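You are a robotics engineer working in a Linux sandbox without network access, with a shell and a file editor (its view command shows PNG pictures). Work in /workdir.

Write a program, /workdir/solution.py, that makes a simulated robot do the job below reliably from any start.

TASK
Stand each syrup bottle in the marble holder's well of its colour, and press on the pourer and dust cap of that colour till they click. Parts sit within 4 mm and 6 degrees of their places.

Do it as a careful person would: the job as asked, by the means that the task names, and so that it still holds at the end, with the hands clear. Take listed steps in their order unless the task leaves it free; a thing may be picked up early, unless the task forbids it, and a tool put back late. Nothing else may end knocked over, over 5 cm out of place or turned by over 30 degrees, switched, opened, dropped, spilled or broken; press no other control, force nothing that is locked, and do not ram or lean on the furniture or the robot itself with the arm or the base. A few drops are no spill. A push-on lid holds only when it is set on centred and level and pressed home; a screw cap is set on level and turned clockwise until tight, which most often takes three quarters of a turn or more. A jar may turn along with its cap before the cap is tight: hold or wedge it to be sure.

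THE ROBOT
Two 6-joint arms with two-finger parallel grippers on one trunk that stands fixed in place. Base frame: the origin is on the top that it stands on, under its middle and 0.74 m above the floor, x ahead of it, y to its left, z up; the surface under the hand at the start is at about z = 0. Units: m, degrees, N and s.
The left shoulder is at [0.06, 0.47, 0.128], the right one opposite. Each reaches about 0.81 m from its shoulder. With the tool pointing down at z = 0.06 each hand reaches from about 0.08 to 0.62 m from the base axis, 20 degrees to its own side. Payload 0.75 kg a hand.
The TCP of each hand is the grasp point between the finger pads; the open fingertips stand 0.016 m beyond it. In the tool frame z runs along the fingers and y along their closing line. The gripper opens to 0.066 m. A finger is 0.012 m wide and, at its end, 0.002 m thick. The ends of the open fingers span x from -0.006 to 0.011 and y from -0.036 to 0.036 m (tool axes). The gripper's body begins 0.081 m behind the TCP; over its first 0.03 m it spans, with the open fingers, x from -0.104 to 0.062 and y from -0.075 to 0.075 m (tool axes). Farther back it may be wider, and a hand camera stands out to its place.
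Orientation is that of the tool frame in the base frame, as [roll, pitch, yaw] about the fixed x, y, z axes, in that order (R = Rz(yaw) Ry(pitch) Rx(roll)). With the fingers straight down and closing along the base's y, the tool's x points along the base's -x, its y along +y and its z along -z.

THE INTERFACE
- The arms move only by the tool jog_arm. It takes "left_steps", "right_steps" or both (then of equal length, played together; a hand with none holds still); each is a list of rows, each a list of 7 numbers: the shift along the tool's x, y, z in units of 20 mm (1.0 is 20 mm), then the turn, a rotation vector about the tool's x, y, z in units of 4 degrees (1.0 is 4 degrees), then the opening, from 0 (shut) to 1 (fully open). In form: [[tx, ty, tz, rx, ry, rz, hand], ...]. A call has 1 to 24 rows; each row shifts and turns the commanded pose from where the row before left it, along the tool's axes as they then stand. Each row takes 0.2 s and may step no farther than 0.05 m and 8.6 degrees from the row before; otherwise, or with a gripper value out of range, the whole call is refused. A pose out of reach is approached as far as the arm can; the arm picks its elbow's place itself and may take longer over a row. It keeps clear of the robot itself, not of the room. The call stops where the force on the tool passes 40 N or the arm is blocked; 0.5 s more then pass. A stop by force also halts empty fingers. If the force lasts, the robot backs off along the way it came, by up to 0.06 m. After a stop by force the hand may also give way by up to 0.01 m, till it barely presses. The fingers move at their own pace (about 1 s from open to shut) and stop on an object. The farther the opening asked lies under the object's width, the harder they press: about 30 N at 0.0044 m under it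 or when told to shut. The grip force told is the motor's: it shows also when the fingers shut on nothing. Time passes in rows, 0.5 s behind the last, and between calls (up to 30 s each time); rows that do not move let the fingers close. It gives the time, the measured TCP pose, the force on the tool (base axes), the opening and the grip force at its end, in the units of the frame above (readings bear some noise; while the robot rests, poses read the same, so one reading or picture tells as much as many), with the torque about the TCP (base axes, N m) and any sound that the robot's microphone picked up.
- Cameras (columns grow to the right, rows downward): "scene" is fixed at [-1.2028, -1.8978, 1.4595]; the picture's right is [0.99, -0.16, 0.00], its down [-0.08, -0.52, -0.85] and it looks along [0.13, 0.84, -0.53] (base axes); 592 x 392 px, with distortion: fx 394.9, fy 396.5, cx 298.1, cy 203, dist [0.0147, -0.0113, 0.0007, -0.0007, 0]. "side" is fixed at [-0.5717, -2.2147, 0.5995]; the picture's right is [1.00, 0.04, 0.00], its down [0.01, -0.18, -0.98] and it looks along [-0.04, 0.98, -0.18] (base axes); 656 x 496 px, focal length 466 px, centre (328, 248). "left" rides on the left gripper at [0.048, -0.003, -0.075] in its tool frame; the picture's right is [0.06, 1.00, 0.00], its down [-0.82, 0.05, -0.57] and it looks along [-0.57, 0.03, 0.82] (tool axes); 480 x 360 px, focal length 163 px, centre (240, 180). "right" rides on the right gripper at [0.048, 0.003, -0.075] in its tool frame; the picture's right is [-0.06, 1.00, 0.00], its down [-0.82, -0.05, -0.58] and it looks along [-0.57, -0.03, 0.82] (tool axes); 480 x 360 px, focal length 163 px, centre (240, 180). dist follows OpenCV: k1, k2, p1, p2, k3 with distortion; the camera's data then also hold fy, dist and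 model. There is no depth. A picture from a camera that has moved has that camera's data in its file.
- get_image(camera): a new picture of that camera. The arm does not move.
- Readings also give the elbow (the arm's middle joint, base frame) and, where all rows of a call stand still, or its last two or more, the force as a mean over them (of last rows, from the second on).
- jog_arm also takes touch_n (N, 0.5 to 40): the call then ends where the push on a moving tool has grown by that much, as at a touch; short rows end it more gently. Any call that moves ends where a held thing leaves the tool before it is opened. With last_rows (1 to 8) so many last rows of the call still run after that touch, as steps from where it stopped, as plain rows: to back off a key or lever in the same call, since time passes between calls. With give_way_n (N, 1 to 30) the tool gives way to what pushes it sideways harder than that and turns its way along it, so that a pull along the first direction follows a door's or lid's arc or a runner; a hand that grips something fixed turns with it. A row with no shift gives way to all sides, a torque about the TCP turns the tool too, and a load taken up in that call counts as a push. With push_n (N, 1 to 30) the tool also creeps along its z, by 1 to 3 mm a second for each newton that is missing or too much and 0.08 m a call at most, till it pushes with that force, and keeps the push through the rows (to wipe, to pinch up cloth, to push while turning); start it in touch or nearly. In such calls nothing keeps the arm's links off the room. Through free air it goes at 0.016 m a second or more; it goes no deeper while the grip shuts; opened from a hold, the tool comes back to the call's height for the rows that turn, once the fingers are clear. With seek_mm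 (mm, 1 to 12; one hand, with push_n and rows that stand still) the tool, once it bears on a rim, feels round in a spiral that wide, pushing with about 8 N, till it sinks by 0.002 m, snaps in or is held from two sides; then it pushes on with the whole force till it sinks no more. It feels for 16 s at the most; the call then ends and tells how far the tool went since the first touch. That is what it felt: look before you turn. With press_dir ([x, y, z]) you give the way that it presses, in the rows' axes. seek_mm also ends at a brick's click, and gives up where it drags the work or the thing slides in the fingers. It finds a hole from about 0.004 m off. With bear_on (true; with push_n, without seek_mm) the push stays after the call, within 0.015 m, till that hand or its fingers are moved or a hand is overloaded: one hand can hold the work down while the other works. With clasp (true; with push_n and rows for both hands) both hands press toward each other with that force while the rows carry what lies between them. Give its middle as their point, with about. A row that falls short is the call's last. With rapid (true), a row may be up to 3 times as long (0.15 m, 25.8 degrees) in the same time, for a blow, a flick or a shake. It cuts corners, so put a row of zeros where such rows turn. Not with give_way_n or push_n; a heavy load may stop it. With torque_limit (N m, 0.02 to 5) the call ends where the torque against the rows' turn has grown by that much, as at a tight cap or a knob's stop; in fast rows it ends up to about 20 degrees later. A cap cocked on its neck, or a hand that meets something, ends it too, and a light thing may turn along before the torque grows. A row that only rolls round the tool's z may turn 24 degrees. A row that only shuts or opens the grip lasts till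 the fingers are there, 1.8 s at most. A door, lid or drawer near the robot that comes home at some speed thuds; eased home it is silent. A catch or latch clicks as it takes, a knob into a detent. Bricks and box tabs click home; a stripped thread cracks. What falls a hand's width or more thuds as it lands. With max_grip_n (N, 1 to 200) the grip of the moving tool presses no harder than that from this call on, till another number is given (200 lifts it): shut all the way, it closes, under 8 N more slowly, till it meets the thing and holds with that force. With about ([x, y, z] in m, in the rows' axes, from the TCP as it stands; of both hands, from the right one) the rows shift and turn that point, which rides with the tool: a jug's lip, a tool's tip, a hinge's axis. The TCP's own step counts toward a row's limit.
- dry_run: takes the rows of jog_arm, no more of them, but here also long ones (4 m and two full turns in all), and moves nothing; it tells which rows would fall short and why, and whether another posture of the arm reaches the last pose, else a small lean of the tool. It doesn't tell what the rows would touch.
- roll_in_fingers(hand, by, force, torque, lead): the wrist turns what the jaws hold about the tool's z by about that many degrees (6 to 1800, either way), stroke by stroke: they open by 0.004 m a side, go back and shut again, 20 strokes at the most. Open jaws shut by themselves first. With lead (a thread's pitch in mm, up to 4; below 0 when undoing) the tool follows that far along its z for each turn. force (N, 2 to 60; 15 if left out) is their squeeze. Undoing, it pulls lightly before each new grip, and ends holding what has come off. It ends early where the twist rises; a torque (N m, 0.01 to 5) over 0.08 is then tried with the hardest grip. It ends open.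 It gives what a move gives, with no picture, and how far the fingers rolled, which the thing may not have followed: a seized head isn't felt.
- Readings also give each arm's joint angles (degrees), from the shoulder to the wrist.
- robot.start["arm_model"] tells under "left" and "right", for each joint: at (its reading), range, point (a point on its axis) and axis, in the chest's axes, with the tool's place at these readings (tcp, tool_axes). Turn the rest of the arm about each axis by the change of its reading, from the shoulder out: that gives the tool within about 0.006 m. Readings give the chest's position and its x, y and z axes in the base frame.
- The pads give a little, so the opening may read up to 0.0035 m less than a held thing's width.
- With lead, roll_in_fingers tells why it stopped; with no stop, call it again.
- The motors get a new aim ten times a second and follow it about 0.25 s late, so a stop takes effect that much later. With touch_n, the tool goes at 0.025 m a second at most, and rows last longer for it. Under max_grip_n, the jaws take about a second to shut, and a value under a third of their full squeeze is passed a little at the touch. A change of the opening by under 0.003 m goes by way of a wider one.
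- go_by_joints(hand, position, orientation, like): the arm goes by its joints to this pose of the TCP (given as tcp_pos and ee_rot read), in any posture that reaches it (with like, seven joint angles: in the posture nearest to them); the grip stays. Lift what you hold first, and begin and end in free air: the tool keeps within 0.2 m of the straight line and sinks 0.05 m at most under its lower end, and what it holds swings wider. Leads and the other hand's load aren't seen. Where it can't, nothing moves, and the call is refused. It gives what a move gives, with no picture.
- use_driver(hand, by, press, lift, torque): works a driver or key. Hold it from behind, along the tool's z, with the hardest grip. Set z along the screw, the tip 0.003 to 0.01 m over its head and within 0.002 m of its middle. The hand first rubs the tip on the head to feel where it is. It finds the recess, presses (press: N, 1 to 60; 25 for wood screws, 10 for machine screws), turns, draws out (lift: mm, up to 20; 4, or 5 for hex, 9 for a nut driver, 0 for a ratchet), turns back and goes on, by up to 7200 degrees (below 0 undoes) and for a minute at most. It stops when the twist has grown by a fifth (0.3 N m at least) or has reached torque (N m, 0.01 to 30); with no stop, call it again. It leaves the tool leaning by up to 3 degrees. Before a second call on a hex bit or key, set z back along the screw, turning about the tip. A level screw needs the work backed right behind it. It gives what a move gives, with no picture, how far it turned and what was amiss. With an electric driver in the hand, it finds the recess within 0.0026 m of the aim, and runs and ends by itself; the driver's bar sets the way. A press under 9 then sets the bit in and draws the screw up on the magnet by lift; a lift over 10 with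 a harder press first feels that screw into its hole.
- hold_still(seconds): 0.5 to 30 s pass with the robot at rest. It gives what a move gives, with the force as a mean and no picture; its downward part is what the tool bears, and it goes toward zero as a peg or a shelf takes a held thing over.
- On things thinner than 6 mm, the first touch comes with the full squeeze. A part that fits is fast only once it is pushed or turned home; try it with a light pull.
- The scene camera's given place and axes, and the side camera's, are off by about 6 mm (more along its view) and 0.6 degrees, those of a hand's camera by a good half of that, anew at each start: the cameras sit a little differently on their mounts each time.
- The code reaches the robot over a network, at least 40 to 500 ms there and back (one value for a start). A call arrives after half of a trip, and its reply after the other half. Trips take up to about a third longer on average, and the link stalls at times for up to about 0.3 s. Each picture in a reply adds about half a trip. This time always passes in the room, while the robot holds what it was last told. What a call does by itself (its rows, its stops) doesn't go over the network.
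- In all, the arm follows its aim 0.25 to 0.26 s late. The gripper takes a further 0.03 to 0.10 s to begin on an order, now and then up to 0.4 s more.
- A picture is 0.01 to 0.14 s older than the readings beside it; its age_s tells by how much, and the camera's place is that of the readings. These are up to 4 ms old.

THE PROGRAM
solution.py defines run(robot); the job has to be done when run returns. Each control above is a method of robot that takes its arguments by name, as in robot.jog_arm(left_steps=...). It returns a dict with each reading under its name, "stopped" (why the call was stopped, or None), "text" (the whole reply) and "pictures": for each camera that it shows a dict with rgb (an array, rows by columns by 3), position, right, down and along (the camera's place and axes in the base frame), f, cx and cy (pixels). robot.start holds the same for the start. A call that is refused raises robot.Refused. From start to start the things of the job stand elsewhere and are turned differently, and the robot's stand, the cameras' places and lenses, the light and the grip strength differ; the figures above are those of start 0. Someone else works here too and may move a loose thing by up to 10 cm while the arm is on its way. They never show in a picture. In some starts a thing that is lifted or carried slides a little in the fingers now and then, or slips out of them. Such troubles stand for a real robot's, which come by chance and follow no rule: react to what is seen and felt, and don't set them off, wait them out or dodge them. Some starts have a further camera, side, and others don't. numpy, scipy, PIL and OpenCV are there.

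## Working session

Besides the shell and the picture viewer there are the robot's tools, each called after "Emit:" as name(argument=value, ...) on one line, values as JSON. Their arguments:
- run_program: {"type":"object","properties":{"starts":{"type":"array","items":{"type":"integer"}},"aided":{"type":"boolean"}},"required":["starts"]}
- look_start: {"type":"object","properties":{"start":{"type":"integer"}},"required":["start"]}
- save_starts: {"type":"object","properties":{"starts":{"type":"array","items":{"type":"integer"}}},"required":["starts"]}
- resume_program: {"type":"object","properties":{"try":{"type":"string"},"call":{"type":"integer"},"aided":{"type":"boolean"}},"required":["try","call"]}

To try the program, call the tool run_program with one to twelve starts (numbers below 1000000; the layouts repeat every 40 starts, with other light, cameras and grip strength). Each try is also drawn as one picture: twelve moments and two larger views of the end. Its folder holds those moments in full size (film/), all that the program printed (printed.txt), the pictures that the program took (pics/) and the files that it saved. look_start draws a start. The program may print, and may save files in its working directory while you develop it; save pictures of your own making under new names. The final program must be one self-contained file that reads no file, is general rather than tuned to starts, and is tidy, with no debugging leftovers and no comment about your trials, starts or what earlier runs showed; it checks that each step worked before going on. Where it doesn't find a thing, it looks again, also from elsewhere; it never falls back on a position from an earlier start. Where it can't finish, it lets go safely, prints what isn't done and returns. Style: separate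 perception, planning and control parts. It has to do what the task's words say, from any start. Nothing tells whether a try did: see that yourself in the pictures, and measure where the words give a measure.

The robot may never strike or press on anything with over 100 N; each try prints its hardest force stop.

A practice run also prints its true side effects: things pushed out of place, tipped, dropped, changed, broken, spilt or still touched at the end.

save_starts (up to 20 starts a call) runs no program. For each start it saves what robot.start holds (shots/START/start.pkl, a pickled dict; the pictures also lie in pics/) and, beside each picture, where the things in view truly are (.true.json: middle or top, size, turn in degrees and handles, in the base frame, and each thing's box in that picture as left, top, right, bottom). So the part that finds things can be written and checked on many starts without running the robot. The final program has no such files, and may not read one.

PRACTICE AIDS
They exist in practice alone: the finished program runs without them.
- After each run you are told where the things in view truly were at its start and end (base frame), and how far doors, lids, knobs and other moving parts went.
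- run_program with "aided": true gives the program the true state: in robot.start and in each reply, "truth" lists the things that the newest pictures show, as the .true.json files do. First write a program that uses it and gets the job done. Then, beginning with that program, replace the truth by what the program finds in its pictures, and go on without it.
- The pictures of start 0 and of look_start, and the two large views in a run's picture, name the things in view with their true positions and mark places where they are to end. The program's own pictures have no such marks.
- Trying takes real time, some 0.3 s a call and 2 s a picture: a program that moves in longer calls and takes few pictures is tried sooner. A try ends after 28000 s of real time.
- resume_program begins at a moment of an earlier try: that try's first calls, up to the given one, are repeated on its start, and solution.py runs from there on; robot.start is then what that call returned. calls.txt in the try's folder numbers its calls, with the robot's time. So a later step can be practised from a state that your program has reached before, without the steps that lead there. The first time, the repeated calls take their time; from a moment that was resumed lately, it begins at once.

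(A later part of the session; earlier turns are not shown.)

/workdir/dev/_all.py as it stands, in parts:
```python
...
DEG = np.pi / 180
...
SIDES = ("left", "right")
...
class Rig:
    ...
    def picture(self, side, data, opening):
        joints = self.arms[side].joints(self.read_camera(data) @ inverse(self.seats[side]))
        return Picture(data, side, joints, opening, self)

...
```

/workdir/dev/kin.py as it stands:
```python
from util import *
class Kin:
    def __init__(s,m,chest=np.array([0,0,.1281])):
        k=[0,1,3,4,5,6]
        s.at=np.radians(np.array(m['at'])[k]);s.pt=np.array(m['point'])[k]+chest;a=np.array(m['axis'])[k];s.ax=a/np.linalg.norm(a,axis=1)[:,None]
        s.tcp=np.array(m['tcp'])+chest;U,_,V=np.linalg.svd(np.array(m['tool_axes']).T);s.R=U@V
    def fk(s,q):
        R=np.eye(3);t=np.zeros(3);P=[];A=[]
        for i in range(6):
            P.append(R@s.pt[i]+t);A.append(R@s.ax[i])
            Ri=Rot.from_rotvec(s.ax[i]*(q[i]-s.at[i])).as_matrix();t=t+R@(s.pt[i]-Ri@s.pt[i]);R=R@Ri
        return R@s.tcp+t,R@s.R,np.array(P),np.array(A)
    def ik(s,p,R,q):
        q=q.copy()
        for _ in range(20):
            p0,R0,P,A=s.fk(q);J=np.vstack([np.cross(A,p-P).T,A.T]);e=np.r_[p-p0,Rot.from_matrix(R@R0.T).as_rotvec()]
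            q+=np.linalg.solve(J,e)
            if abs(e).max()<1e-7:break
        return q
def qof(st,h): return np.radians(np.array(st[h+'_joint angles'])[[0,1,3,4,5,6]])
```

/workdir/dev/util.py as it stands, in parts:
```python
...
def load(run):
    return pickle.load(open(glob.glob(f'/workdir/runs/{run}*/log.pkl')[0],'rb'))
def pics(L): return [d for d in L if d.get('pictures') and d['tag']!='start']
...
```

```bash
cd /workdir; cat src/b_vision.py; cat src/c_parts.py
```

```text
# ======================================================================================
# PERCEPTION: pictures, outlines and their fit to the edges in a picture
# ======================================================================================

WOOD_CHROMA = np.array([0.35, -0.47])
BRIGHTNESS = np.array([0.3, 0.5, 0.2])
BLUENESS = np.array([-0.4, 0.0, 1.0])
TINT = {"red": np.array([0.75, -0.9, 0.15]), "yellow": np.array([0.0, 0.6, -0.95]),
        "green": np.array([-0.7, 0.95, -0.2]), "purple": np.array([0.1, -0.85, 0.9])}
LABEL_EDGE = {"red": np.array([0.2, -0.6, -0.4]), "yellow": np.array([0.35, 0.25, -1.0]),
              "green": np.array([-1.0, 0.3, -0.1]), "purple": np.array([-0.2, -0.9, 0.3])}

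# One finger's hull and its two sharp edges; y counts outward from the gripping face.
FINGER_HULLS = (
    np.array([[0.009, 0.0, 0.016], [-0.002, 0.0, 0.016], [0.009, 0.001, 0.016], [0.020, 0.002, -0.038],
              [-0.021, 0.004, -0.048], [0.020, 0.022, -0.038], [-0.021, 0.022, -0.048]]),
    np.array([[x, y, z] for y in (0.004, 0.026)
              for x, z in ((0.021, -0.036), (0.029, -0.052), (0.027, -0.065), (-0.02, -0.05), (-0.02, -0.075))]))
FINGER_EDGES = np.array([[[0.00936, 0.00049, 0.016], [0.01797, 0.01719, -0.025]],
                         [[-0.00108, 0.00021, 0.016], [-0.01437, 0.00349, -0.025]]])


class Picture:
    """A hand camera's picture, with the joint readings and the opening that it was taken at."""

    def __init__(self, data, side, joints, opening, rig):
        self.rgb = np.asarray(data["rgb"])
        self.focal = data["f"]
        self.centre = np.array([data["cx"], data["cy"]]) - 0.5
        self.side, self.joints, self.opening, self.rig = side, joints, opening, rig

    @property
    def tool(self):
        return self.rig.tool(self.side, self.joints)

    @property
    def camera(self):
        return self.tool @ self.rig.mount(self.side)

    def pixels(self, seen):
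        """Pixels of points that are given in the camera's frame."""
        return self.focal * seen[..., :2] / np.maximum(seen[..., 2:], 1e-3) + self.centre

    def project(self, points):
        return self.pixels(carry(inverse(self.camera), points))

    def on_plane(self, pixels, height):
        """Where the rays through pixels meet a level plane."""
        camera = self.camera
        flat = (np.asarray(pixels, float) - self.centre) / self.focal
        ray = np.concatenate([flat, np.ones_like(flat[..., :1])], axis=-1) @ camera[:3, :3].T
        return camera[:3, 3] + ray * (height - camera[2, 3]) / np.minimum(ray[..., 2:], -1e-3)

    @staticmethod
    def sample(image, pixels, outside=0, blend=cv2.INTER_NEAREST):
        grid = np.clip(np.asarray(pixels, np.float32), -1e4, 1e4)
        flat = grid if grid.ndim == 3 else grid.reshape(-1, 1, 2)
        if flat.size == 0:
            return np.zeros(grid.shape[:-1] + image.shape[2:], image.dtype)
        values = cv2.remap(image, flat, None, blend, borderValue=(outside,) * 3)
        return values.reshape(grid.shape[:-1] + image.shape[2:])

    def paint(self, mask, seen, value=1):
        """Fill in the convex outline of points that are given in the camera's frame."""
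        seen = seen[seen[:, 2] > 0.004]
        if len(seen) > 2:
            corners = np.round(np.clip(self.pixels(seen), -4000, 4000) * 16).astype(np.int32)
            cv2.fillConvexPoly(mask, cv2.convexHull(corners), value, shift=4)

    def blank(self):
        return np.zeros(self.rgb.shape[:2], np.uint8)

    def fingers(self):
        """A mask of what the fingers hide."""
        mask, to_camera = self.blank(), inverse(self.rig.mount(self.side))
        for hull, way in itertools.product(FINGER_HULLS, (-1, 1)):
            self.paint(mask, carry(to_camera, (hull + [0, self.opening / 2, 0]) * [1, way, 1]))
        return mask

    @cached_property
    def classes(self):
        """A byte for each pixel: see CLASS."""
        smooth = cv2.GaussianBlur(self.rgb.astype(np.float32), (0, 0), 0.7) + 4
        a, b = np.log(smooth[..., 0] / smooth[..., 1]), np.log(smooth[..., 2] / smooth[..., 1])
        level = smooth.max(axis=2)
        wood = (level > 60) & (abs(a - WOOD_CHROMA[0]) < 0.14) & (abs(b - WOOD_CHROMA[1]) < 0.22)
        cast = (np.median(a[wood]), np.median(b[wood])) if wood.sum() > 3000 else WOOD_CHROMA
        a, b = a - cast[0], b - cast[1]
        bright = np.median(level[wood]) if wood.sum() > 3000 else 130.0
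        grey = (a < -0.08) & (a > -0.5) & (b > 0.17) & (b < 0.75)
        out = np.zeros(level.shape, np.uint8)
        out[(abs(a) < 0.16) & (b < 0.17) & (b > -0.45) & (level > 0.3 * bright)] = CLASS["wood"]
        out[grey & (level > 0.75 * bright)] = CLASS["white"]
        out[grey & (level <= 0.75 * bright) | (level < 0.3 * bright)] = CLASS["dark"]
        lit = level > 26
        out[lit & (a > 0.38) & (b > -0.5) & (b < 0.55)] = CLASS["red"]
        out[(level > 40) & (b < -0.42 - 1.5 * np.maximum(a + 0.04, 0)) & (a > -0.4)] = CLASS["yellow"]
        out[lit & (a < -0.55) & (b < 0.5)] = CLASS["green"]
        out[lit & (b > 0.7) & (a > -0.17)] = CLASS["purple"]
        return out

    def blobs(self, colour, least=5):
        """The middle and the pixels of each patch of a colour."""
        count, labels, stats, middles = cv2.connectedComponentsWithStats(
            (self.classes == CLASS[colour]).astype(np.uint8))
        return [(middles[i], np.argwhere(labels == i)[:, ::-1])
                for i in range(1, count) if stats[i, cv2.CC_STAT_AREA] >= least]


CLASS = {name: i + 1 for i, name in enumerate(COLOURS + ("wood", "white", "dark"))}


@dataclass
class Outline:
    """Points on a thing's edges. The `channel` mix of red, green and blue falls going outward."""
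    points: np.ndarray
    tangent: np.ndarray
    outward: np.ndarray
    channel: np.ndarray
    group: np.ndarray

    @staticmethod
    def of(points, tangent, outward, channel, group=0):
        shape = np.shape(points)
        return Outline(*(np.broadcast_to(v, shape) for v in (points, tangent, outward, channel)),
                       np.full(shape[0], group))

    @staticmethod
    def line(start, end, outward, count, channel, group=0):
        share = (np.arange(count)[:, None] + 0.5) / count
        start, end = np.asarray(start, float), np.asarray(end, float)
        return Outline.of(start + share * (end - start), unit(end - start), outward, channel, group)

    @staticmethod
    def circle(centre, radius, count, channel, group=0):
        angle = np.arange(count) * 2 * np.pi / count
        outward = np.stack([np.cos(angle), np.sin(angle), 0 * angle], axis=1)
        return Outline.of(centre + radius * outward, np.cross(UP, outward), outward, channel, group)

    @staticmethod
    def join(parts):
        return Outline(*(np.concatenate(column) for column in zip(*(vars(p).values() for p in parts))))

    def where(self, keep):
        return Outline(*(column[keep] for column in vars(self).values()))


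@dataclass
class Fit:
    pose: np.ndarray
    information: np.ndarray
    matched: int
    expected: int

    @property
    def quality(self):
        return self.matched / max(self.expected, 1)


EDGE_NOISE = 0.6
EDGE_BIAS = 0.15
EDGE_GROUPS = 4


def find_edges(picture, pixels, normal, channel, reach):
    """How far along each normal the nearest clear edge lies, and whether there is one."""
    steps = np.arange(-reach - 2, reach + 2.01, 0.25)
    strip = picture.sample(picture.rgb.astype(np.float32),
                           pixels[:, None] + steps[None, :, None] * normal[:, None], blend=cv2.INTER_LINEAR)
    fall = -4 * gaussian_filter1d((strip * channel[:, None]).sum(axis=2), 2.5, axis=1, order=1)
    peak = np.zeros_like(fall)
    peak[:, 8:-8] = fall[:, 8:-8] * (fall[:, 8:-8] >= np.maximum(fall[:, 7:-9], fall[:, 9:-7]))
    best = np.clip((peak * np.exp(-0.5 * (steps / reach) ** 2)).argmax(axis=1), 1, len(steps) - 2)
    row = np.arange(len(best))
    before, top, after = fall[row, best - 1], fall[row, best], fall[row, best + 1]
    fine = np.clip(0.5 * (before - after) / np.minimum(before - 2 * top + after, -1e-6), -1, 1)
    return steps[best] + 0.25 * fine, peak[row, best] > 2.2


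def edge_equations(picture, camera, hidden, outline, at, reach):
    """For each visible point of an outline: its miss in pixels and how a nudge changes that."""
    relative = inverse(camera) @ at
    seen = carry(relative, outline.points)
    pixels = picture.pixels(seen)
    visible = (seen[:, 2] > 0.01) & (picture.sample(hidden, pixels, outside=1) == 0)
    outline, seen, pixels = outline.where(visible), seen[visible], pixels[visible]
    plane = np.cross(seen, outline.tangent @ relative[:3, :3].T)
    plane *= np.sign((plane * (outline.outward @ relative[:3, :3].T)).sum(axis=1))[:, None]
    plane /= np.maximum(norm(plane[:, :2]), 1e-12)[:, None]
    if not visible.any():
        return np.zeros((0, 6 + EDGE_GROUPS)), np.zeros(0), 0
    miss, found = find_edges(picture, pixels, plane[:, :2], outline.channel, reach)
    slope = (plane * picture.focal / seen[:, 2:]) @ camera[:3, :3].T
    rows = np.hstack([slope, np.cross(outline.points @ at[:3, :3].T, slope), np.eye(EDGE_GROUPS)[outline.group]])
    return rows[found], miss[found], int(visible.sum())


def fit_outline(views, outline_of, guess, spread, reaches=(5, 3, 2, 1.5), start=None):
    """Fit a thing's pose to its edges in views, each a picture, its camera's pose and a mask.

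    `outline_of` gives the outline as seen from a point in the thing's frame; `spread` holds
    the standard deviations, or the covariance, of the six-vector by which `guess` may be off.
    """
    spread = np.asarray(spread, float)
    covariance = spread if spread.ndim == 2 else np.diag(spread ** 2)
    prior = np.diag(np.r_[np.zeros(6), np.full(EDGE_GROUPS, EDGE_BIAS ** -2)])
    prior[:6, :6] = np.linalg.inv(covariance)
    edge = np.ones((9, 9), np.uint8)
    views = [(picture, camera, cv2.dilate(np.pad(hidden[1:-1, 1:-1], 1, constant_values=1), edge[:5, :5]))
             for picture, camera, hidden in views]
    at = guess if start is None else start
    for reach in reaches:
        parts = [edge_equations(picture, camera, hidden, outline_of(carry(inverse(at), camera[:3, 3])), at, reach)
                 for picture, camera, hidden in views]
        rows, miss = np.vstack([p[0] for p in parts]), np.concatenate([p[1] for p in parts])
        offset, step = np.r_[difference(at, guess), np.zeros(EDGE_GROUPS)], np.zeros(6 + EDGE_GROUPS)
        for scale in reach * np.array([1.0, 0.5, 0.3, 0.25, 0.25]):
            weight = 1 / (1 + ((miss - rows @ step) / scale) ** 2) / EDGE_NOISE ** 2
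            data = rows.T * weight @ rows
            step = np.linalg.solve(data + prior, rows.T * weight @ miss - prior @ offset)
        at = nudged(at, step)
    bias = np.linalg.inv(data[6:, 6:] + prior[6:, 6:])
    return Fit(at, data[:6, :6] - data[:6, 6:] @ bias @ data[6:, :6],
               int((abs(miss - rows @ step) < 0.7).sum()), sum(p[2] for p in parts))


# ---- the holder, which also serves as the target that the arms are calibrated on ----

def well_middle(colour):
    return np.array([(COLOURS.index(colour) - 1.5) * WELL_PITCH, WELL_OFFSET, HOLDER_SIZE[2]])


def label_middle(colour):
    return well_middle(colour) + [0, LABEL_OFFSET - WELL_OFFSET, 0]


def rectangle(middle, size, counts, channel, group):
    x, y = np.diag([size[0], size[1], 0])[:2] / 2
    return [Outline.line(middle + way * across - 0.85 * run, middle + way * across + 0.85 * run,
                         way * unit(across), count, channel, group)
            for run, across, count in ((x, y, counts[0]), (y, x, counts[1])) for way in (-1, 1)]


HOLDER_OUTLINE = Outline.join(
    rectangle(UP * HOLDER_SIZE[2], HOLDER_SIZE, (40, 14), BLUENESS, 0)
    + [Outline.circle(well_middle(c), WELL_RADIUS, 24, -BRIGHTNESS, 1) for c in COLOURS]
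    + [side for c in COLOURS for side in rectangle(label_middle(c), LABEL_SIZE, (10, 4), LABEL_EDGE[c], 2)])


def holder_guesses(picture):
    """Poses of the holder at which a row of coloured patches would be its labels."""
    spots = {}
    for colour in COLOURS:
        spots[colour] = []
        for _, pixels in picture.blobs(colour, 12):
            (x, y), size, _ = cv2.minAreaRect(picture.on_plane(pixels, HOLDER_SIZE[2])[:, :2].astype(np.float32))
            if 0.045 < max(size) < 0.09 and 0.009 < min(size) < 0.05:
                spots[colour].append(np.array([x, y]))
    guesses = []
    for first, second in itertools.combinations(COLOURS, 2):
        span = label_middle(second)[0] - label_middle(first)[0]
        for a, b in itertools.product(spots[first], spots[second]):
            if abs(norm(b - a) / span - 1) < 0.2:
                heading = turn(2, np.arctan2(*(b - a)[::-1]))
                middle = (label_middle(first) + label_middle(second)) / 2 * [1, 1, 0]
                at = pose(np.r_[(a + b) / 2, 0] - heading @ middle, heading)
                votes = sum(any(norm(carry(at, label_middle(c))[:2] - s) < 0.02 for s in spots[c]) for c in COLOURS)
                guesses.append((votes, span, at))
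    return [g[2] for g in sorted(guesses, key=lambda g: (-g[0], -g[1]))[:3]]


def sight_holder(picture, guess=None, hidden=None):
    """The holder's fit in one picture, or None. Without a guess it is looked for anywhere."""
    views = [(picture, picture.camera, picture.fingers() if hidden is None else hidden)]
    spread = [0.02] * 3 + [5 * DEG] * 3
    tries = [(guess, (4, 3, 2, 1.5))] if guess is not None else [
        (g, (8, 6, 5, 4, 3, 2, 1.5)) for g in holder_guesses(picture)]
    for at, reaches in tries:
        fit = fit_outline(views, lambda eye: HOLDER_OUTLINE, at, spread, reaches)
        if fit.matched > 90 and fit.quality > 0.62 and lean(fit.pose) < 12 * DEG and abs(fit.pose[2, 3]) < 0.04:
            return fit
    return None


def sight_fingers(picture):
    """The fit of the tool frame to the fingers' edges, in the tool frame as modelled, or None."""
    sides = []
    for way in (-1, 1):
        for (tip, root), outward, used in zip((FINGER_EDGES + [0, picture.opening / 2, 0]) * [1, way, 1],
                                              ([1, 0, 0], [0, -way, 0]), (0.75, 0.95)):
            sides.append(Outline.line(tip + 0.08 * (root - tip), tip + used * (root - tip), outward, 24, -BRIGHTNESS))
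    outline, mount = Outline.join(sides), picture.rig.mount(picture.side)
    level = cv2.GaussianBlur(np.minimum(picture.rgb.max(axis=2), 70).astype(np.float32), (0, 0), 2)
    shifts = 0.0015 * np.array(list(itertools.product(range(-7, 8), range(-6, 7), range(-9, 10))))
    contrast = sum(way * picture.sample(level, picture.pixels(carry(
        inverse(mount), shifts[:, None] + (outline.points + way * 0.0015 * outline.outward)[::3]))).sum(axis=1)
        for way in (-1, 1))
    fit = fit_outline([(picture, mount, picture.blank())], lambda eye: outline, np.eye(4),
                      [0.005] * 3 + [0.4 * DEG] * 3, (5, 3, 2, 1.5), start=pose(shifts[contrast.argmax()]))
    return fit if fit.quality > 0.8 else None


class Rig:
    """What the readings leave out: each arm's joint offsets, its base's shift, its camera's seat.

    These and the holder's pose are solved for together from sightings of holder and fingers.
    """

    SPREAD = np.r_[np.array([0.7, 0.6, 0.6, 2.5, 2.5, 3.0]) * DEG, 0.008, 0.004, 0.003,
                   [0.004] * 3, [0.25 * DEG] * 3]
    JITTER = np.diag(np.r_[[0.0003] * 3, [0.06 * DEG] * 3] ** 2)

    def __init__(self, start):
        chest = np.array(start["chest position"])
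        self.arms, self.seats, self.errors = {}, {}, {side: np.zeros(15) for side in SIDES}
        self.holders, self.sightings = [], []
        for side in SIDES:
            model = start["arm_model"][side]
            self.arms[side] = Kinematics(model, chest)
            tool = pose(np.array(model["tcp"]) + chest, square_up(np.array(model["tool_axes"]).T))
            self.seats[side] = inverse(tool) @ self.read_camera(start["pictures"][side])

    @staticmethod
    def read_camera(data):
        return pose(data["position"], square_up(np.array([data["right"], data["down"], data["along"]]).T))

    def picture(self, side, data, opening):
        joints = self.arms[side].joints(self.read_camera(data) @ inverse(self.seats[side]))
        return Picture(data, side, joints, opening, self)

    def tool(self, side, joints):
        """Where the tool truly is at these joint readings."""
        error = self.errors[side]
        return shifted(self.arms[side].tool(joints + error[:6]), error[6:9])

    def joints(self, side, tool):
        """The joint readings at which the tool truly is at this pose."""
        error = self.errors[side]
        return self.arms[side].joints(shifted(tool, -error[6:9])) - error[:6]

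    def mount(self, side):
        return nudged(self.seats[side], self.errors[side][9:])

    @property
    def holder(self):
        x, y, heading = self.holders[-1]
        return pose([x, y, 0], turn(2, heading))

    def place_holder(self, at):
        """Begin anew with the holder's pose; earlier sightings keep the pose that it had then."""
        self.holders.append(np.array([at[0, 3], at[1, 3], np.arctan2(at[1, 0], at[0, 0])]))

    def add(self, picture, fit, of_holder=True):
        camera = picture.camera if of_holder else self.mount(picture.side)
        axes = np.kron(np.eye(2), camera[:3, :3])
        covariance = axes.T @ np.linalg.inv(fit.information + 100 * np.eye(6)) @ axes + self.JITTER
        self.sightings.append((picture.side, picture.joints, len(self.holders) - 1 if of_holder else None,
                               inverse(camera) @ fit.pose, np.linalg.inv(np.linalg.cholesky(covariance))))

    def misfit(self, sighting):
        side, joints, epoch, seen, whiten = sighting
        expected = inverse(self.mount(side))
        if epoch is not None:
            x, y, heading = self.holders[epoch]
            expected = expected @ inverse(self.tool(side, joints)) @ pose([x, y, 0], turn(2, heading))
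        return whiten @ difference(expected, seen)

    def solve(self, rounds=4):
        blocks = [self.errors[side] for side in SIDES] + self.holders
        starts = np.cumsum([0] + [len(block) for block in blocks])
        stiffness = np.r_[self.SPREAD ** -2, self.SPREAD ** -2, np.zeros(3 * len(self.holders))]
        for number in range(rounds):
            matrix, pull = np.diag(stiffness + 1e-3), -stiffness * np.concatenate(blocks)
            for sighting in self.sightings:
                misfit, slope = self.misfit(sighting), np.zeros((6, starts[-1]))
                for index in [SIDES.index(sighting[0])] + ([] if sighting[2] is None else [2 + sighting[2]]):
                    for i in range(len(blocks[index])):
                        blocks[index][i] += 1e-6
                        slope[:, starts[index] + i] = (self.misfit(sighting) - misfit) / 1e-6
                        blocks[index][i] -= 1e-6
                weight = 1 / (1 + misfit @ misfit / 25) if number or rounds == 1 else 1.0
                matrix += weight * slope.T @ slope
                pull -= weight * slope.T @ misfit
            step = np.linalg.solve(matrix, pull)
            for block, first in zip(blocks, starts):
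                block += step[first:first + len(block)]
        self.covariance = np.linalg.inv(matrix)


# ---- the parts, which are solids of revolution standing on z = 0 ----

def rings(profile, count=16):
    """Points round a profile of (height, radius) pairs."""
    height, radius = np.asarray(profile, float).T
    angle = np.arange(count) * 2 * np.pi / count
    return np.stack([np.outer(radius, np.cos(angle)), np.outer(radius, np.sin(angle)),
                     np.outer(height, np.ones(count))], axis=-1).reshape(-1, 3)


def contour(profile, eye, channel, group=0, spacing=0.0015):
    """The outline of a convex solid of revolution as it is seen from `eye`."""
    height, radius = np.asarray(profile, float).T
    out, bearing = np.hypot(eye[0], eye[1]) + 1e-9, np.arctan2(eye[1], eye[0])
    faces = np.vstack([[0, -1], unit(np.c_[np.diff(height), -np.diff(radius)]), [0, 1]])
    parts = []
    for i, (z, r) in enumerate(zip(height, radius)):
        rim = Outline.circle(UP * z, r, max(12, int(2 * np.pi * r / spacing)), channel, group)
        facing = [n[0] * (rim.outward @ eye - r) + n[1] * (eye[2] - z) > 0 for n in faces[i:i + 2]]
        sharp = unit(faces[i] + faces[i + 1])
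        rim.outward = sharp[0] * rim.outward + sharp[1] * UP
        parts.append(rim.where(facing[0] != facing[1]))
        n = faces[i + 1]
        cosine = (r - n[1] / n[0] * (eye[2] - z)) / out if n[0] > 1e-6 else 2
        for angle in bearing + np.array([-1, 1]) * np.arccos(cosine) if abs(cosine) < 1 else ():
            ray = np.array([np.cos(angle), np.sin(angle), 0])
            start, end = r * ray + UP * z, radius[i + 1] * ray + UP * height[i + 1]
            count = max(1, int(norm(np.cross(end - start, unit(eye - start))) / spacing))
            parts.append(Outline.line(start, end, n[0] * ray + n[1] * UP, count, channel, group))
    return Outline.join(parts)


def in_line_with(points, profile, eye, margin=0.0008):
    """Which points are seen in front of or behind a convex solid of revolution."""
    solid = rings(profile)
    view = along_axis(solid.mean(axis=0) - eye)
    distance = norm(solid.mean(axis=0) - eye)
    solid, points = ((p[:, :2] / p[:, 2:] * distance) for p in ((solid - eye) @ view, (points - eye) @ view))
    hull = cv2.convexHull(solid.astype(np.float32))[:, 0]
    inward = unit(np.roll(hull, -1, axis=0) - hull) @ np.array([[0, 1], [-1, 0]])
    return (points @ inward.T - (hull * inward).sum(axis=1)).min(axis=1) > -margin
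```

```bash
cd /workdir; cat dev/core.py dev/util.py dev/layouts.py dev/ex2lib.py dev/dims.py dev/dims2.py
```

```text
import glob,sys
def source(pats='abcdefgh'):
    return ''.join(open(f).read() for f in sorted(glob.glob('/workdir/src/*.py')) if f.split('/')[-1][0] in pats)
open('/workdir/dev/_all.py','w').write(source())
from _all import *
import pickle
from util import load,pics,sheet
def start_of(s): return pickle.load(open(f'/workdir/shots/{s}/start.pkl','rb'))
def bgr(p,g=1): return np.clip((p.rgb[...,::-1]/255.)**(1/g)*255,0,255).astype(np.uint8).copy()
PAL=np.array([[0,0,0],[0,0,255],[0,255,255],[0,200,0],[200,0,160],[70,100,140],[230,230,230],[60,60,60]],np.uint8)
import pickle,numpy as np,cv2,glob
def load(run):
    return pickle.load(open(glob.glob(f'/workdir/runs/{run}*/log.pkl')[0],'rb'))
def pics(L): return [d for d in L if d.get('pictures') and d['tag']!='start']
def img(d): return cv2.cvtColor(list(d['pictures'].values())[0]['rgb'],cv2.COLOR_RGB2BGR)
def sheet(ims,cols,path='/workdir/dev/v.png',scale=1):
    ims=[cv2.resize(i,None,fx=scale,fy=scale,interpolation=cv2.INTER_CUBIC if scale>1 else cv2.INTER_AREA) if scale!=1 else i for i in ims]
    h=max(i.shape[0] for i in ims);w=max(i.shape[1] for i in ims)
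    ims=[cv2.copyMakeBorder(i,0,h-i.shape[0],0,w-i.shape[1],0) for i in ims]
    while len(ims)%cols: ims.append(np.zeros_like(ims[0]))
    cv2.imwrite(path,np.vstack([np.hstack(ims[i:i+cols]) for i in range(0,len(ims),cols)]))
from scipy.spatial.transform import Rotation as Rot
np.set_printoptions(precision=2,suppress=True,linewidth=160)
def camof(d):
    c=list(d['pictures'].values())[0]
    U,_,V=np.linalg.svd(np.array([c['right'],c['down'],c['along']]).T)
    return np.array(c['position']),U@V,c['f']
def proj(cam,X):
    p,R,f=cam; Y=(np.asarray(X)-p)@R
    return np.stack([Y[...,0]/Y[...,2]*f+239.5,Y[...,1]/Y[...,2]*f+179.5],-1)
import json,glob,pickle,numpy as np
import cv2
def truth(s):
    T={}
    for f in glob.glob(f'shots/{s}/pics/*.true.json'):
        for t in json.load(open(f))['things']: T[t['name']]=t
    return T
if __name__=='__main__':
  for s in range(40):
    T=truth(s); d=pickle.load(open(f'shots/{s}/start.pkl','rb'))
    print('==',s,d['left_tcp_pos'],d['right_tcp_pos'],list(d['pictures']), d['pictures']['left']['f'],d['pictures']['right']['f'])
    if s<6:
      for n,t in T.items(): print('  ',n,t['centre'],t['size'],t['yaw'],t['tilt'])
    else: print('  ',sorted(T))


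import pickle
class Ex:
    def __init__(s,robot):
        s.robot=robot; s.log=[]; s.rig=Rig(robot.start); s.q={}; s.cmd={}; s.grip={h:1 for h in SIDES}
        s.truth={t['name']:t for t in robot.start.get('truth',[])}
        s.rec('start',robot.start); s.cmd=dict(s.q)
    def rec(s,tag,r,**kw):
        if 't' in r:
            s.last=r
            for h in SIDES: s.q[h]=s.rig.arms[h].joints(pose(r[h+'_tcp_pos'],Rotation.from_euler('xyz',r[h+'_ee_rot'],degrees=True).as_matrix()))
        d=dict(r); d['tag']=tag; d['cmd']=dict(s.cmd); d['q']=dict(s.q); d.update(kw); s.log.append(d)
    def save(s): pickle.dump(s.log,open('log.pkl','wb'))
    def sync(s,h,q):
        t=s.rig.arms[h].tool(q)
        r=s.robot.go_by_joints(hand=h,position=t[:3,3].tolist(),orientation=Rotation.from_matrix(t[:3,:3]).as_euler('xyz',degrees=True).tolist())
        s.cmd[h]=q; s.rec('sync',r,hand=h)
    def play(s,h,qs,tag='play',**kw):
        T=s.rig.arms[h].tool(np.array([s.cmd[h]]+list(qs)));rows=[]
        for a,b in zip(T,T[1:]):
            d=inverse(a)@b; rows.append([*map(float,d[:3,3]/.02),*map(float,rotation_vector(d[:3,:3])/DEG/4),float(s.grip[h])])
        for i in range(0,len(rows),24): r=s.robot.jog_arm(**{h+'_steps':rows[i:i+24]},**kw)
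        prev=s.cmd[h]; s.cmd[h]=qs[-1]; s.rec(tag,r,hand=h,path=np.array([prev]+list(qs)))
        if r['stopped']: print('stopped',tag,r['stopped'])
        return r
    def goq(s,h,q,step=.035,ang=7.5,tag='go',**kw):
        assert s.rig.arms[h].slack(q)>0,q/DEG
        L=s.cmd[h]+np.linspace(0,1,41)[:,None]*(q-s.cmd[h]);T=s.rig.arms[h].tool(L)
        d=np.array([difference(b,a) for a,b in zip(T,T[1:])]);n=int(np.ceil(40*max(norm(d[:,:3]).max()/step,norm(d[:,3:]).max()/DEG/ang,1e-6)))
        return s.play(h,s.cmd[h]+np.linspace(0,1,n+1)[1:,None]*(q-s.cmd[h]),tag,**kw)
    def go(s,h,T,**kw): return s.goq(h,s.rig.joints(h,T),**kw)
    def line(s,h,T,step=.02,tag='line',**kw):
        a=s.rig.tool(h,s.cmd[h]);d=difference(T,a);n=max(1,int(np.ceil(max(norm(d[:3])/step,norm(d[3:])/DEG/7))))
        return s.play(h,[s.rig.joints(h,nudged(a,d*(i+1)/n)) for i in range(n)],tag,**kw)
    def hand(s,h,g,**kw):
        s.grip[h]=g; r=s.robot.jog_arm(**{h+'_steps':[[0,0,0,0,0,0,g]]},**kw); s.rec('grip',r,hand=h); return r
    def pic(s,h,tag='pic'):
        r=s.robot.get_image(camera=h); s.rec(tag,r,hand=h,state={k:v for k,v in s.last.items() if k not in('pictures','text','truth')})
        s.truth.update({t['name']:t for t in r.get('truth',[])})
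        return s.rig.picture(h,r['pictures'][h],s.last[h+'_grip_width'])
    def radial(s,h,p): d=np.array(p)-s.rig.arms[h].shoulder; return np.arctan2(d[1],d[0])
def tool_at(p,heading,tilt=0): return pose(p,turn(2,heading)@turn(1,np.pi-tilt))
from core import *
from scipy.optimize import least_squares
def rig_for(run):
    L=load(run);rig=Rig(L[0])
    P=[rig.picture(d['hand'],d['pictures'][d['hand']],d['state'][d['hand']+'_grip_width']) for d in pics(L)]
    for s in SIDES:
        Q=[p for p in P if p.side==s];c=Picture(dict(rgb=np.percentile([p.rgb for p in Q],85,axis=0).astype(np.uint8),f=163.1,cx=240,cy=180),s,Q[0].joints,.066,rig)
        f=sight_fingers(c);rig.add(c,f,False)
    rig.solve()
    for p in P:
        f=sight_holder(p)
        if f:
            if not rig.holders: rig.place_holder(f.pose)
            rig.add(p,f)
    rig.solve()
    for s in SIDES:e=rig.errors[s];print(e[:6]/DEG,e[6:12]*1000,e[12:]/DEG)
    print(np.array([norm(rig.misfit(s)) for s in rig.sightings]).round(1)[:8])
    return rig
if __name__=='__main__':
    rig=rig_for('006_start3');pickle.dump(rig,open('rig3.pkl','wb'))
    rig=rig_for('006_start0');pickle.dump(rig,open('rig0.pkl','wb'))
from core import *
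from scipy.optimize import least_squares
rig=pickle.load(open('rig3.pkl','rb'));L=load('007');T={t['name']:t for t in L[0]['truth']}
off=rig.holder[:3,3]-np.r_[T['marble bottle holder']['centre'][:2],0]
P=[(d['tag'],rig.picture(d['hand'],d['pictures'][d['hand']],.066)) for d in pics(L)]
def run(name,z0,v0,prof,use,chan):
    Q=[p for n,p in P if n==name];Q=[Q[i] for i in use]
    at=pose(np.r_[T[name]['centre'][:2],z0]+off);v=np.array(v0)/1000
    def outl(v,eye):
        ps=prof(v);o=[]
        for i,(pr,ch) in enumerate(ps):
            if ch is None: continue
            c=contour(pr,eye,ch)
            for j,(p2,c2) in enumerate(ps):
                if j!=i:c=c.where(~in_line_with(c.points,p2,eye))
            o.append(c)
        return Outline.join(o)
    V=[(p,p.camera,p.fingers()) for p in Q]
    for it in range(5):
        f=fit_outline(V,lambda e:outl(v,e),at,[.004,.004,.002,1e-4,1e-4,1e-4],(6,4,2,1.5) if it==0 else (2,1.5));at=f.pose
        obs=[]
        for p in Q:
            rel=inverse(p.camera)@at;eye=inverse(rel)[:3,3];o=outl(v,eye);seen=carry(rel,o.points);px=p.pixels(seen)
            pl=np.cross(seen,o.tangent@rel[:3,:3].T);pl*=np.sign((pl*(o.outward@rel[:3,:3].T)).sum(1))[:,None];n=unit(pl[:,:2])
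            m,ok=find_edges(p,px,n,o.channel,3 if it<2 else 1.5);ok&=p.sample(p.fingers(),px,1)==0;obs.append((px+m[:,None]*n)[ok])
        def res(u):
            out=[]
            for p,e in zip(Q,obs):
                hs=[cv2.convexHull((p.project(carry(shifted(at,u[-3:]),rings(pr,64)))*1000).astype(np.float32)) for pr,ch in prof(u[:-3]) if ch is not None]
                out+=[max(cv2.pointPolygonTest(h,tuple(x*1000),True) for h in hs)/1000 for x in e]
            return np.r_[out,(u[:-3]-np.array(v0)/1000)*100]
        r=least_squares(res,np.r_[v,0,0,0]+1e-9,loss='soft_l1',f_scale=.3,jac=lambda u:np.array([(res(u+d)-res(u-d))/1e-4 for d in np.eye(len(u))*5e-5]).T,max_nfev=6);v=r.x[:-3];at=shifted(at,r.x[-3:])
    print(name,v*1000,at[:3,3]*1000,np.r_[T[name]['centre'][:2],z0]*1000+off*1000,np.median(abs(r.fun)),f.matched,f.expected)
    return at,v,Q
def show(at,profs,Q,out):
    for p in Q:
        c=p.project(carry(at,np.mean([rings(x).mean(0) for x in profs],0))).astype(int);x0,y0=c[0]-45,max(c[1]-70,0)
        a=cv2.resize(bgr(p,1.6)[y0:y0+140,x0:x0+90],None,fx=4,fy=4,interpolation=cv2.INTER_CUBIC)
        for pr in profs:
            o=contour(pr,carry(inverse(at),p.camera[:3,3]),BRIGHTNESS,spacing=.002)
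            for q in (p.project(carry(at,o.points))-[x0,y0]+.5)*4:cv2.circle(a,tuple(q.astype(int)),1,(0,255,255),-1)
        out.append(a)
out=[]
pp=lambda v:[([(.015,v[0]),(v[1],v[0]),(v[2],v[3])],TINT['purple']),([(v[2],v[4]),(v[5],v[4])],TINT['purple']),([(v[5],.0035),(.062,.003)],None)]
at,v,Q=run('purple pourer',0,[13.5,27,31,7.5,6.5,39],pp,[0,1,2,3],None)
show(at,[x[0] for x in pp(v)]+[[(0,.0065),(.003,.008),(.015,.008)]],Q[1:],out)
pc=lambda v:[([(0,v[0]),(v[1],v[2]),(.027,v[3])],TINT['green'])]
at,v,Q=run('green dust cap',.026,[8,24,7.5,5.5],pc,[0,1,2,3],None);show(at,[pc(v)[0][0]],Q[2:3],out)
pb=lambda v:[([(.036,v[0]),(v[1],v[0])],TINT['green'])]
name='mint syrup bottle';Q=[p for n,p in P if n==name];at=pose(np.r_[T[name]['centre'][:2],0]+off)
ring=lambda e:Outline.join([Outline.circle(UP*.125,.011,40,-BRIGHTNESS),Outline.circle(UP*.125,.0085,30,BRIGHTNESS)])
f=fit_outline([(p,p.camera,p.fingers()) for p in Q[:2]],ring,at,[.004,.004,.002,1e-4,1e-4,1e-4]);print(f.pose[:3,3]*1000,at[:3,3]*1000,f.matched,f.expected)
show(f.pose,[[(0,.024),(.036,.024)],[(.036,.024),(.076,.024)],[(.076,.024),(.085,.024),(.106,.011)],[(.106,.011),(.125,.011)],[(.1249,.0085),(.125,.0085)]],[Q[4]],out)
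show(f.pose,[[(.106,.011),(.125,.011)],[(.1249,.0085),(.125,.0085)]],[Q[0],Q[1],Q[3]],out)
sheet(out,4)
```

```bash
cd /workdir; cat dev/e3.py; cat dev/e2.py; cat dev/lag.py; cd dev; python dims2.py
```

```text
def run(robot):
    x=Ex(robot);rng=np.random.default_rng(0)
    try:
        for h in SIDES: x.sync(h,x.rig.joints(h,tool_at([.33,.4 if h=='left' else -.4,.28],0)))
        for h,name,z,back in(('right','purple pourer',.036,.0),('right','green dust cap',.055,0),('left','mint syrup bottle',.12,.02)):
            c=np.array(x.truth[name]['centre']);c[2]=z;a=x.radial(h,c);u=np.array([np.cos(a),np.sin(a),0])
            x.go(h,tool_at(c+[0,0,.15],a,0));x.line(h,tool_at(c+[0,0,.06],a,0));x.pic(h,name)
            x.line(h,tool_at(c+[0,0,.05],a,30*DEG));x.line(h,tool_at(c+[0,0,.01],a,30*DEG));x.pic(h,name)
            x.line(h,tool_at(c-back*u+[0,0,.01],a,55*DEG));x.pic(h,name)
            x.line(h,tool_at(c-back*u+.015*u,a,55*DEG));x.pic(h,name)
            if back: x.line(h,tool_at(c-.07*u-[0,0,.04],a,55*DEG));x.pic(h,name);x.line(h,tool_at(c-.07*u+[0,0,.05],a,55*DEG))
            x.line(h,tool_at(c-back*u+[0,0,.08],a,45*DEG));x.line(h,tool_at(c+[0,0,.17],a,10*DEG))
        h='right'
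        for T in(tool_at([.3,-.05,.22],60*DEG,20*DEG),tool_at([.25,-.3,.15],20*DEG,0)):
            x.go(h,shifted(T,[0,0,.05]));q0=x.rig.joints(h,T)
            for step in(.02,.005):
                for k in range(3):
                    x.line(h,shifted(T,[0,0,.02]));x.line(h,T,step=step,tag='down%g'%step)
            for k in range(5):
                x.line(h,shifted(T,[*rng.normal(0,.006,2),.02]));x.line(h,T,step=.01,tag='slant')
            w=np.array([.25,.8,.8,.8,.6,.8])*DEG
            for name,amps in(('d1',[1.6,-1.4,1.2,-1.05,.9,-.75,.6,-.45,.3,-.15,0]),('d2',np.repeat([1.5,-1.2,1,-.8,.65,-.5,.35,-.2,0],2))):
                for k in range(4):
                    x.line(h,shifted(T,rng.normal(0,.012,3)));x.line(h,T,tag='before')
                    x.play(h,[q0+a*w*[1,1,-1,1,1,1] for a in amps],tag=name)
    finally: x.save()
def run(robot):
    x=Ex(robot)
    try:
        T={t['name']:t for t in x.truth}; H=np.array(T['marble bottle holder']['centre'])
        rng=np.random.default_rng(1)
        x.go('left',[0.3,0.45,0.3],DOWN); x.go('right',[0.3,-0.45,0.3],DOWN)
        for h,sg in(('left',1),('right',-1)):
            base=np.array([H[0]-0.01,H[1]+sg*0.07,0.23])
            for d in ([0,0,.03],[0,0,-.03],[.03,0,0],[-.03,0,0],[0,.03,0],[0,-.03,0]):
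                x.go(h,base+d,DOWN); x.go(h,base,DOWN); x.pic(h,'holder')
            n=0
            while n<16:
                p=np.array([rng.uniform(.1,.4),sg*rng.uniform(-.05,.36),rng.uniform(.19,.32)])
                d=H-p; dist=np.hypot(*d[:2])
                if np.hypot(p[0]-.06,p[1]-sg*.47)>.48 or np.hypot(p[0]-.06,p[1]-sg*.47)<.2 or np.hypot(p[0],p[1])<.2: continue
                yaw=rng.uniform(-130,60)*sg; R=Rz(yaw)@DOWN@Ry(rng.uniform(-10,20))@Rx(rng.uniform(-12,12))
                c=R.T@(H-p)-[.048,0,-.075]; al=c@[-.57,0,.82]; u=c[1]/al*163; v=c@[-.82,0,-.57]/al*163
                if al<=0 or abs(u)>150 or v>-25 or v<-130: continue
                x.go(h,p,R); x.pic(h,'holder'); n+=1
            x.go(h,[0.3,sg*0.45,0.3],DOWN)
    finally: x.save()
from kin import *
def torque(P,A,t):
    pts=[(.5*(P[1]+P[2]),1,.8),(P[3],2,.7),(P[4],3,.4),(.5*(P[5]+t),5,.9)]
    tau=np.zeros(6)
    for c,j,m in pts:
        for i in range(j+1): tau[i]+=A[i]@np.cross(c-P[i],[0,0,-9.81*m])
    return tau
for run in('006_start0','006_start3','006_start29'):
  L=load(run)
  for h in('left','right'):
    K=Kin(L[0]['arm_model'][h]);prev=L[0]['cmd'][h];rows=[]
    for d in L:
        if d['tag']!='go' or d['hand']!=h: continue
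        q=K.ik(np.array(d[h+'_tcp_pos']),Rot.from_euler('xyz',d[h+'_ee_rot'],degrees=True).as_matrix(),qof(d,h))
        c=d['cmd'][h];qc=K.ik(*c,q)
        rv=Rot.from_matrix(prev[1].T@c[1]).as_rotvec();qb=K.ik(c[0]*.8+prev[0]*.2,prev[1]@Rot.from_rotvec(rv*.8).as_matrix(),qc);prev=c
        f=K.fk(q);rows.append(np.r_[np.degrees(q-qc),np.degrees(qc-qb),torque(f[2],f[3],f[0])])
    r=np.array(rows);s=''
    for j in range(6):
        up=r[:,6+j]>.5;dn=r[:,6+j]<-.5
        s+=' j%d +%5.2f(%.2f) -%5.2f(%.2f) |'%(j+1,r[up,j].mean(),r[up,j].std(),r[dn,j].mean(),r[dn,j].std())
    print(h[0],s)
    if run=='006_start0' and h=='left':
        for x in r[13:]:print(x[:6],x[6:12],x[13:15])
purple pourer [13.15 28.4  30.91  7.46  7.01 39.17] [ 492.4  -383.91   -4.78] [ 494.61 -383.55    0.  ] 0.26842393125580355 113 256
green dust cap [ 7.86 23.74  7.83  5.44] [ 287.74 -177.09   23.87] [ 289.61 -177.55   26.  ] 0.22957366203235305 98 214
[481.31 328.75   1.11] [482.61 329.45   0.  ] 58 140
```

View /workdir/dev/v.png

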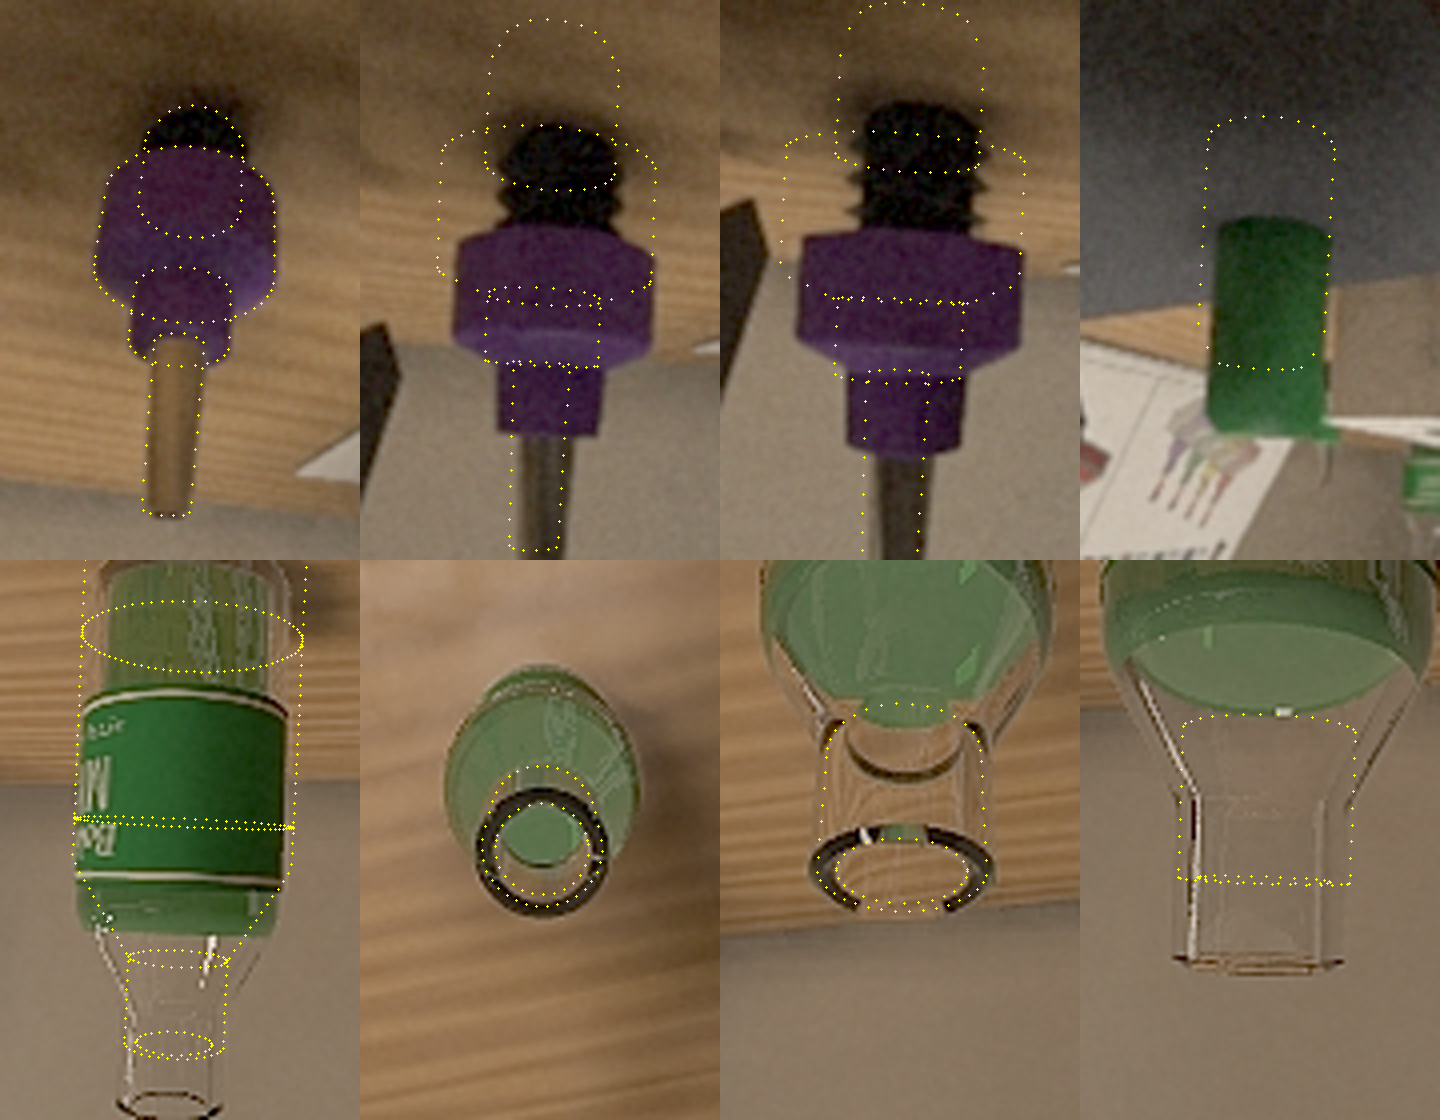

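```bash
cd /workdir/dev; cat > t3.py <<'E'
from core import *
rig=pickle.load(open('rig3.pkl','rb'));L=load('007')
print(L[0]['arm_model']['left']['range'], L[0]['arm_model']['left']['at'])
for s in SIDES: print(rig.errors[s][:6]/DEG)
for d in pics(L):
    h=d['hand'];p=rig.picture(h,d['pictures'][h],.066)
    print(d['tag'],p.joints/DEG,d['state'][h+'_joint angles'],d['cmd'][h]/DEG)
E
python t3.py
```

```text
[[-175.0, 175.0], [-104.0, 70.0], [0.0, 0.0], [2.0, 178.0], [-175.0, 175.0], [-105.0, 126.0], [-175.0, 175.0]] [53.4, 25.75, 0.0, 50.76, 0.06, 104.76, 53.04]
[-0.46 -0.09 -0.48  1.05  2.1  -0.08]
[ 0.61  0.5   0.17 -2.58  1.53 -5.17]
purple pourer [11.37 21.34 86.74 -0.06 72.49  0.38] [11.4, 21.3, 0.0, 86.7, 0.0, 72.7, 0.3] [11.2  20.72 87.07  0.   72.21  0.  ]
purple pourer [ 11.25  11.47 118.44   0.14  20.82  -0.21] [11.3, 11.4, 0.0, 118.4, 0.1, 21.0, -0.2] [ 11.2   11.21 118.47   0.    20.32  -0.  ]
purple pourer [  11.21   11.83  135.07 -179.61   21.17  179.9 ] [11.3, 11.7, 0.0, 134.9, 0.1, -20.6, 0.0] [  11.2    11.37  134.95  180.     21.32 -180.  ]
purple pourer [  11.21   15.53  133.08 -179.6    21.92  179.86] [11.3, 15.3, 0.0, 133.2, 0.5, -21.7, -0.3] [  11.2    15.05  131.93  180.     21.97 -180.  ]
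green dust cap [ 51.33   6.79 104.06  -0.02  69.35   0.06] [51.4, 6.8, 0.0, 104.0, 0.0, 69.5, 0.1] [ 51.38   6.59 103.76   0.    69.65  -0.  ]
green dust cap [ 51.45  -2.57 132.82   0.14  20.3   -0.08] [51.6, -2.6, 0.0, 132.6, 0.0, 20.7, 0.1] [ 51.38  -2.8  132.69  -0.    20.11  -0.  ]
green dust cap [  51.32   -2.28  149.01  179.12   21.09 -179.74] [51.6, -2.4, 0.0, 148.9, 0.0, -20.6, -0.2] [  51.38   -2.52  149.16  180.     21.64 -180.  ]
green dust cap [  51.31    2.22  147.63  179.65   23.23 -179.63] [51.5, 2.0, 0.0, 147.6, 0.0, -22.9, 0.1] [  51.38    1.98  146.6   180.     23.58 -180.  ]
mint syrup bottle [-18.11  20.11  74.51  -0.07  87.49  -0.1 ] [18.1, 20.1, 0.0, 74.2, 0.1, 87.8, 0.0] [-18.16  18.1   74.76   0.    87.14   0.  ]
mint syrup bottle [-18.16   3.2  111.03   0.2   36.55  -0.31] [18.1, 3.1, 0.0, 111.1, -0.1, 36.6, 0.2] [-18.16   3.03 110.86  -0.    36.11  -0.  ]
mint syrup bottle [ -18.21   -4.2   133.93  176.84    2.76 -176.61] [18.1, -4.2, 0.0, 133.9, 1.7, -2.5, -1.8] [ -18.16   -5.25  133.97  180.      3.72 -180.  ]
mint syrup bottle [ -18.21   -1.32  132.45  178.84    4.39 -178.59] [18.1, -1.4, 0.0, 132.6, 0.2, -4.4, -0.5] [ -18.16   -1.31  131.78 -180.      5.48  180.  ]
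mint syrup bottle [ -18.29   -4.34  147.28  179.82   16.25 -179.97] [18.2, -4.3, 0.0, 147.4, -0.2, -16.3, 0.2] [ -18.16   -5.09  147.45  180.     17.36 -180.  ]
```

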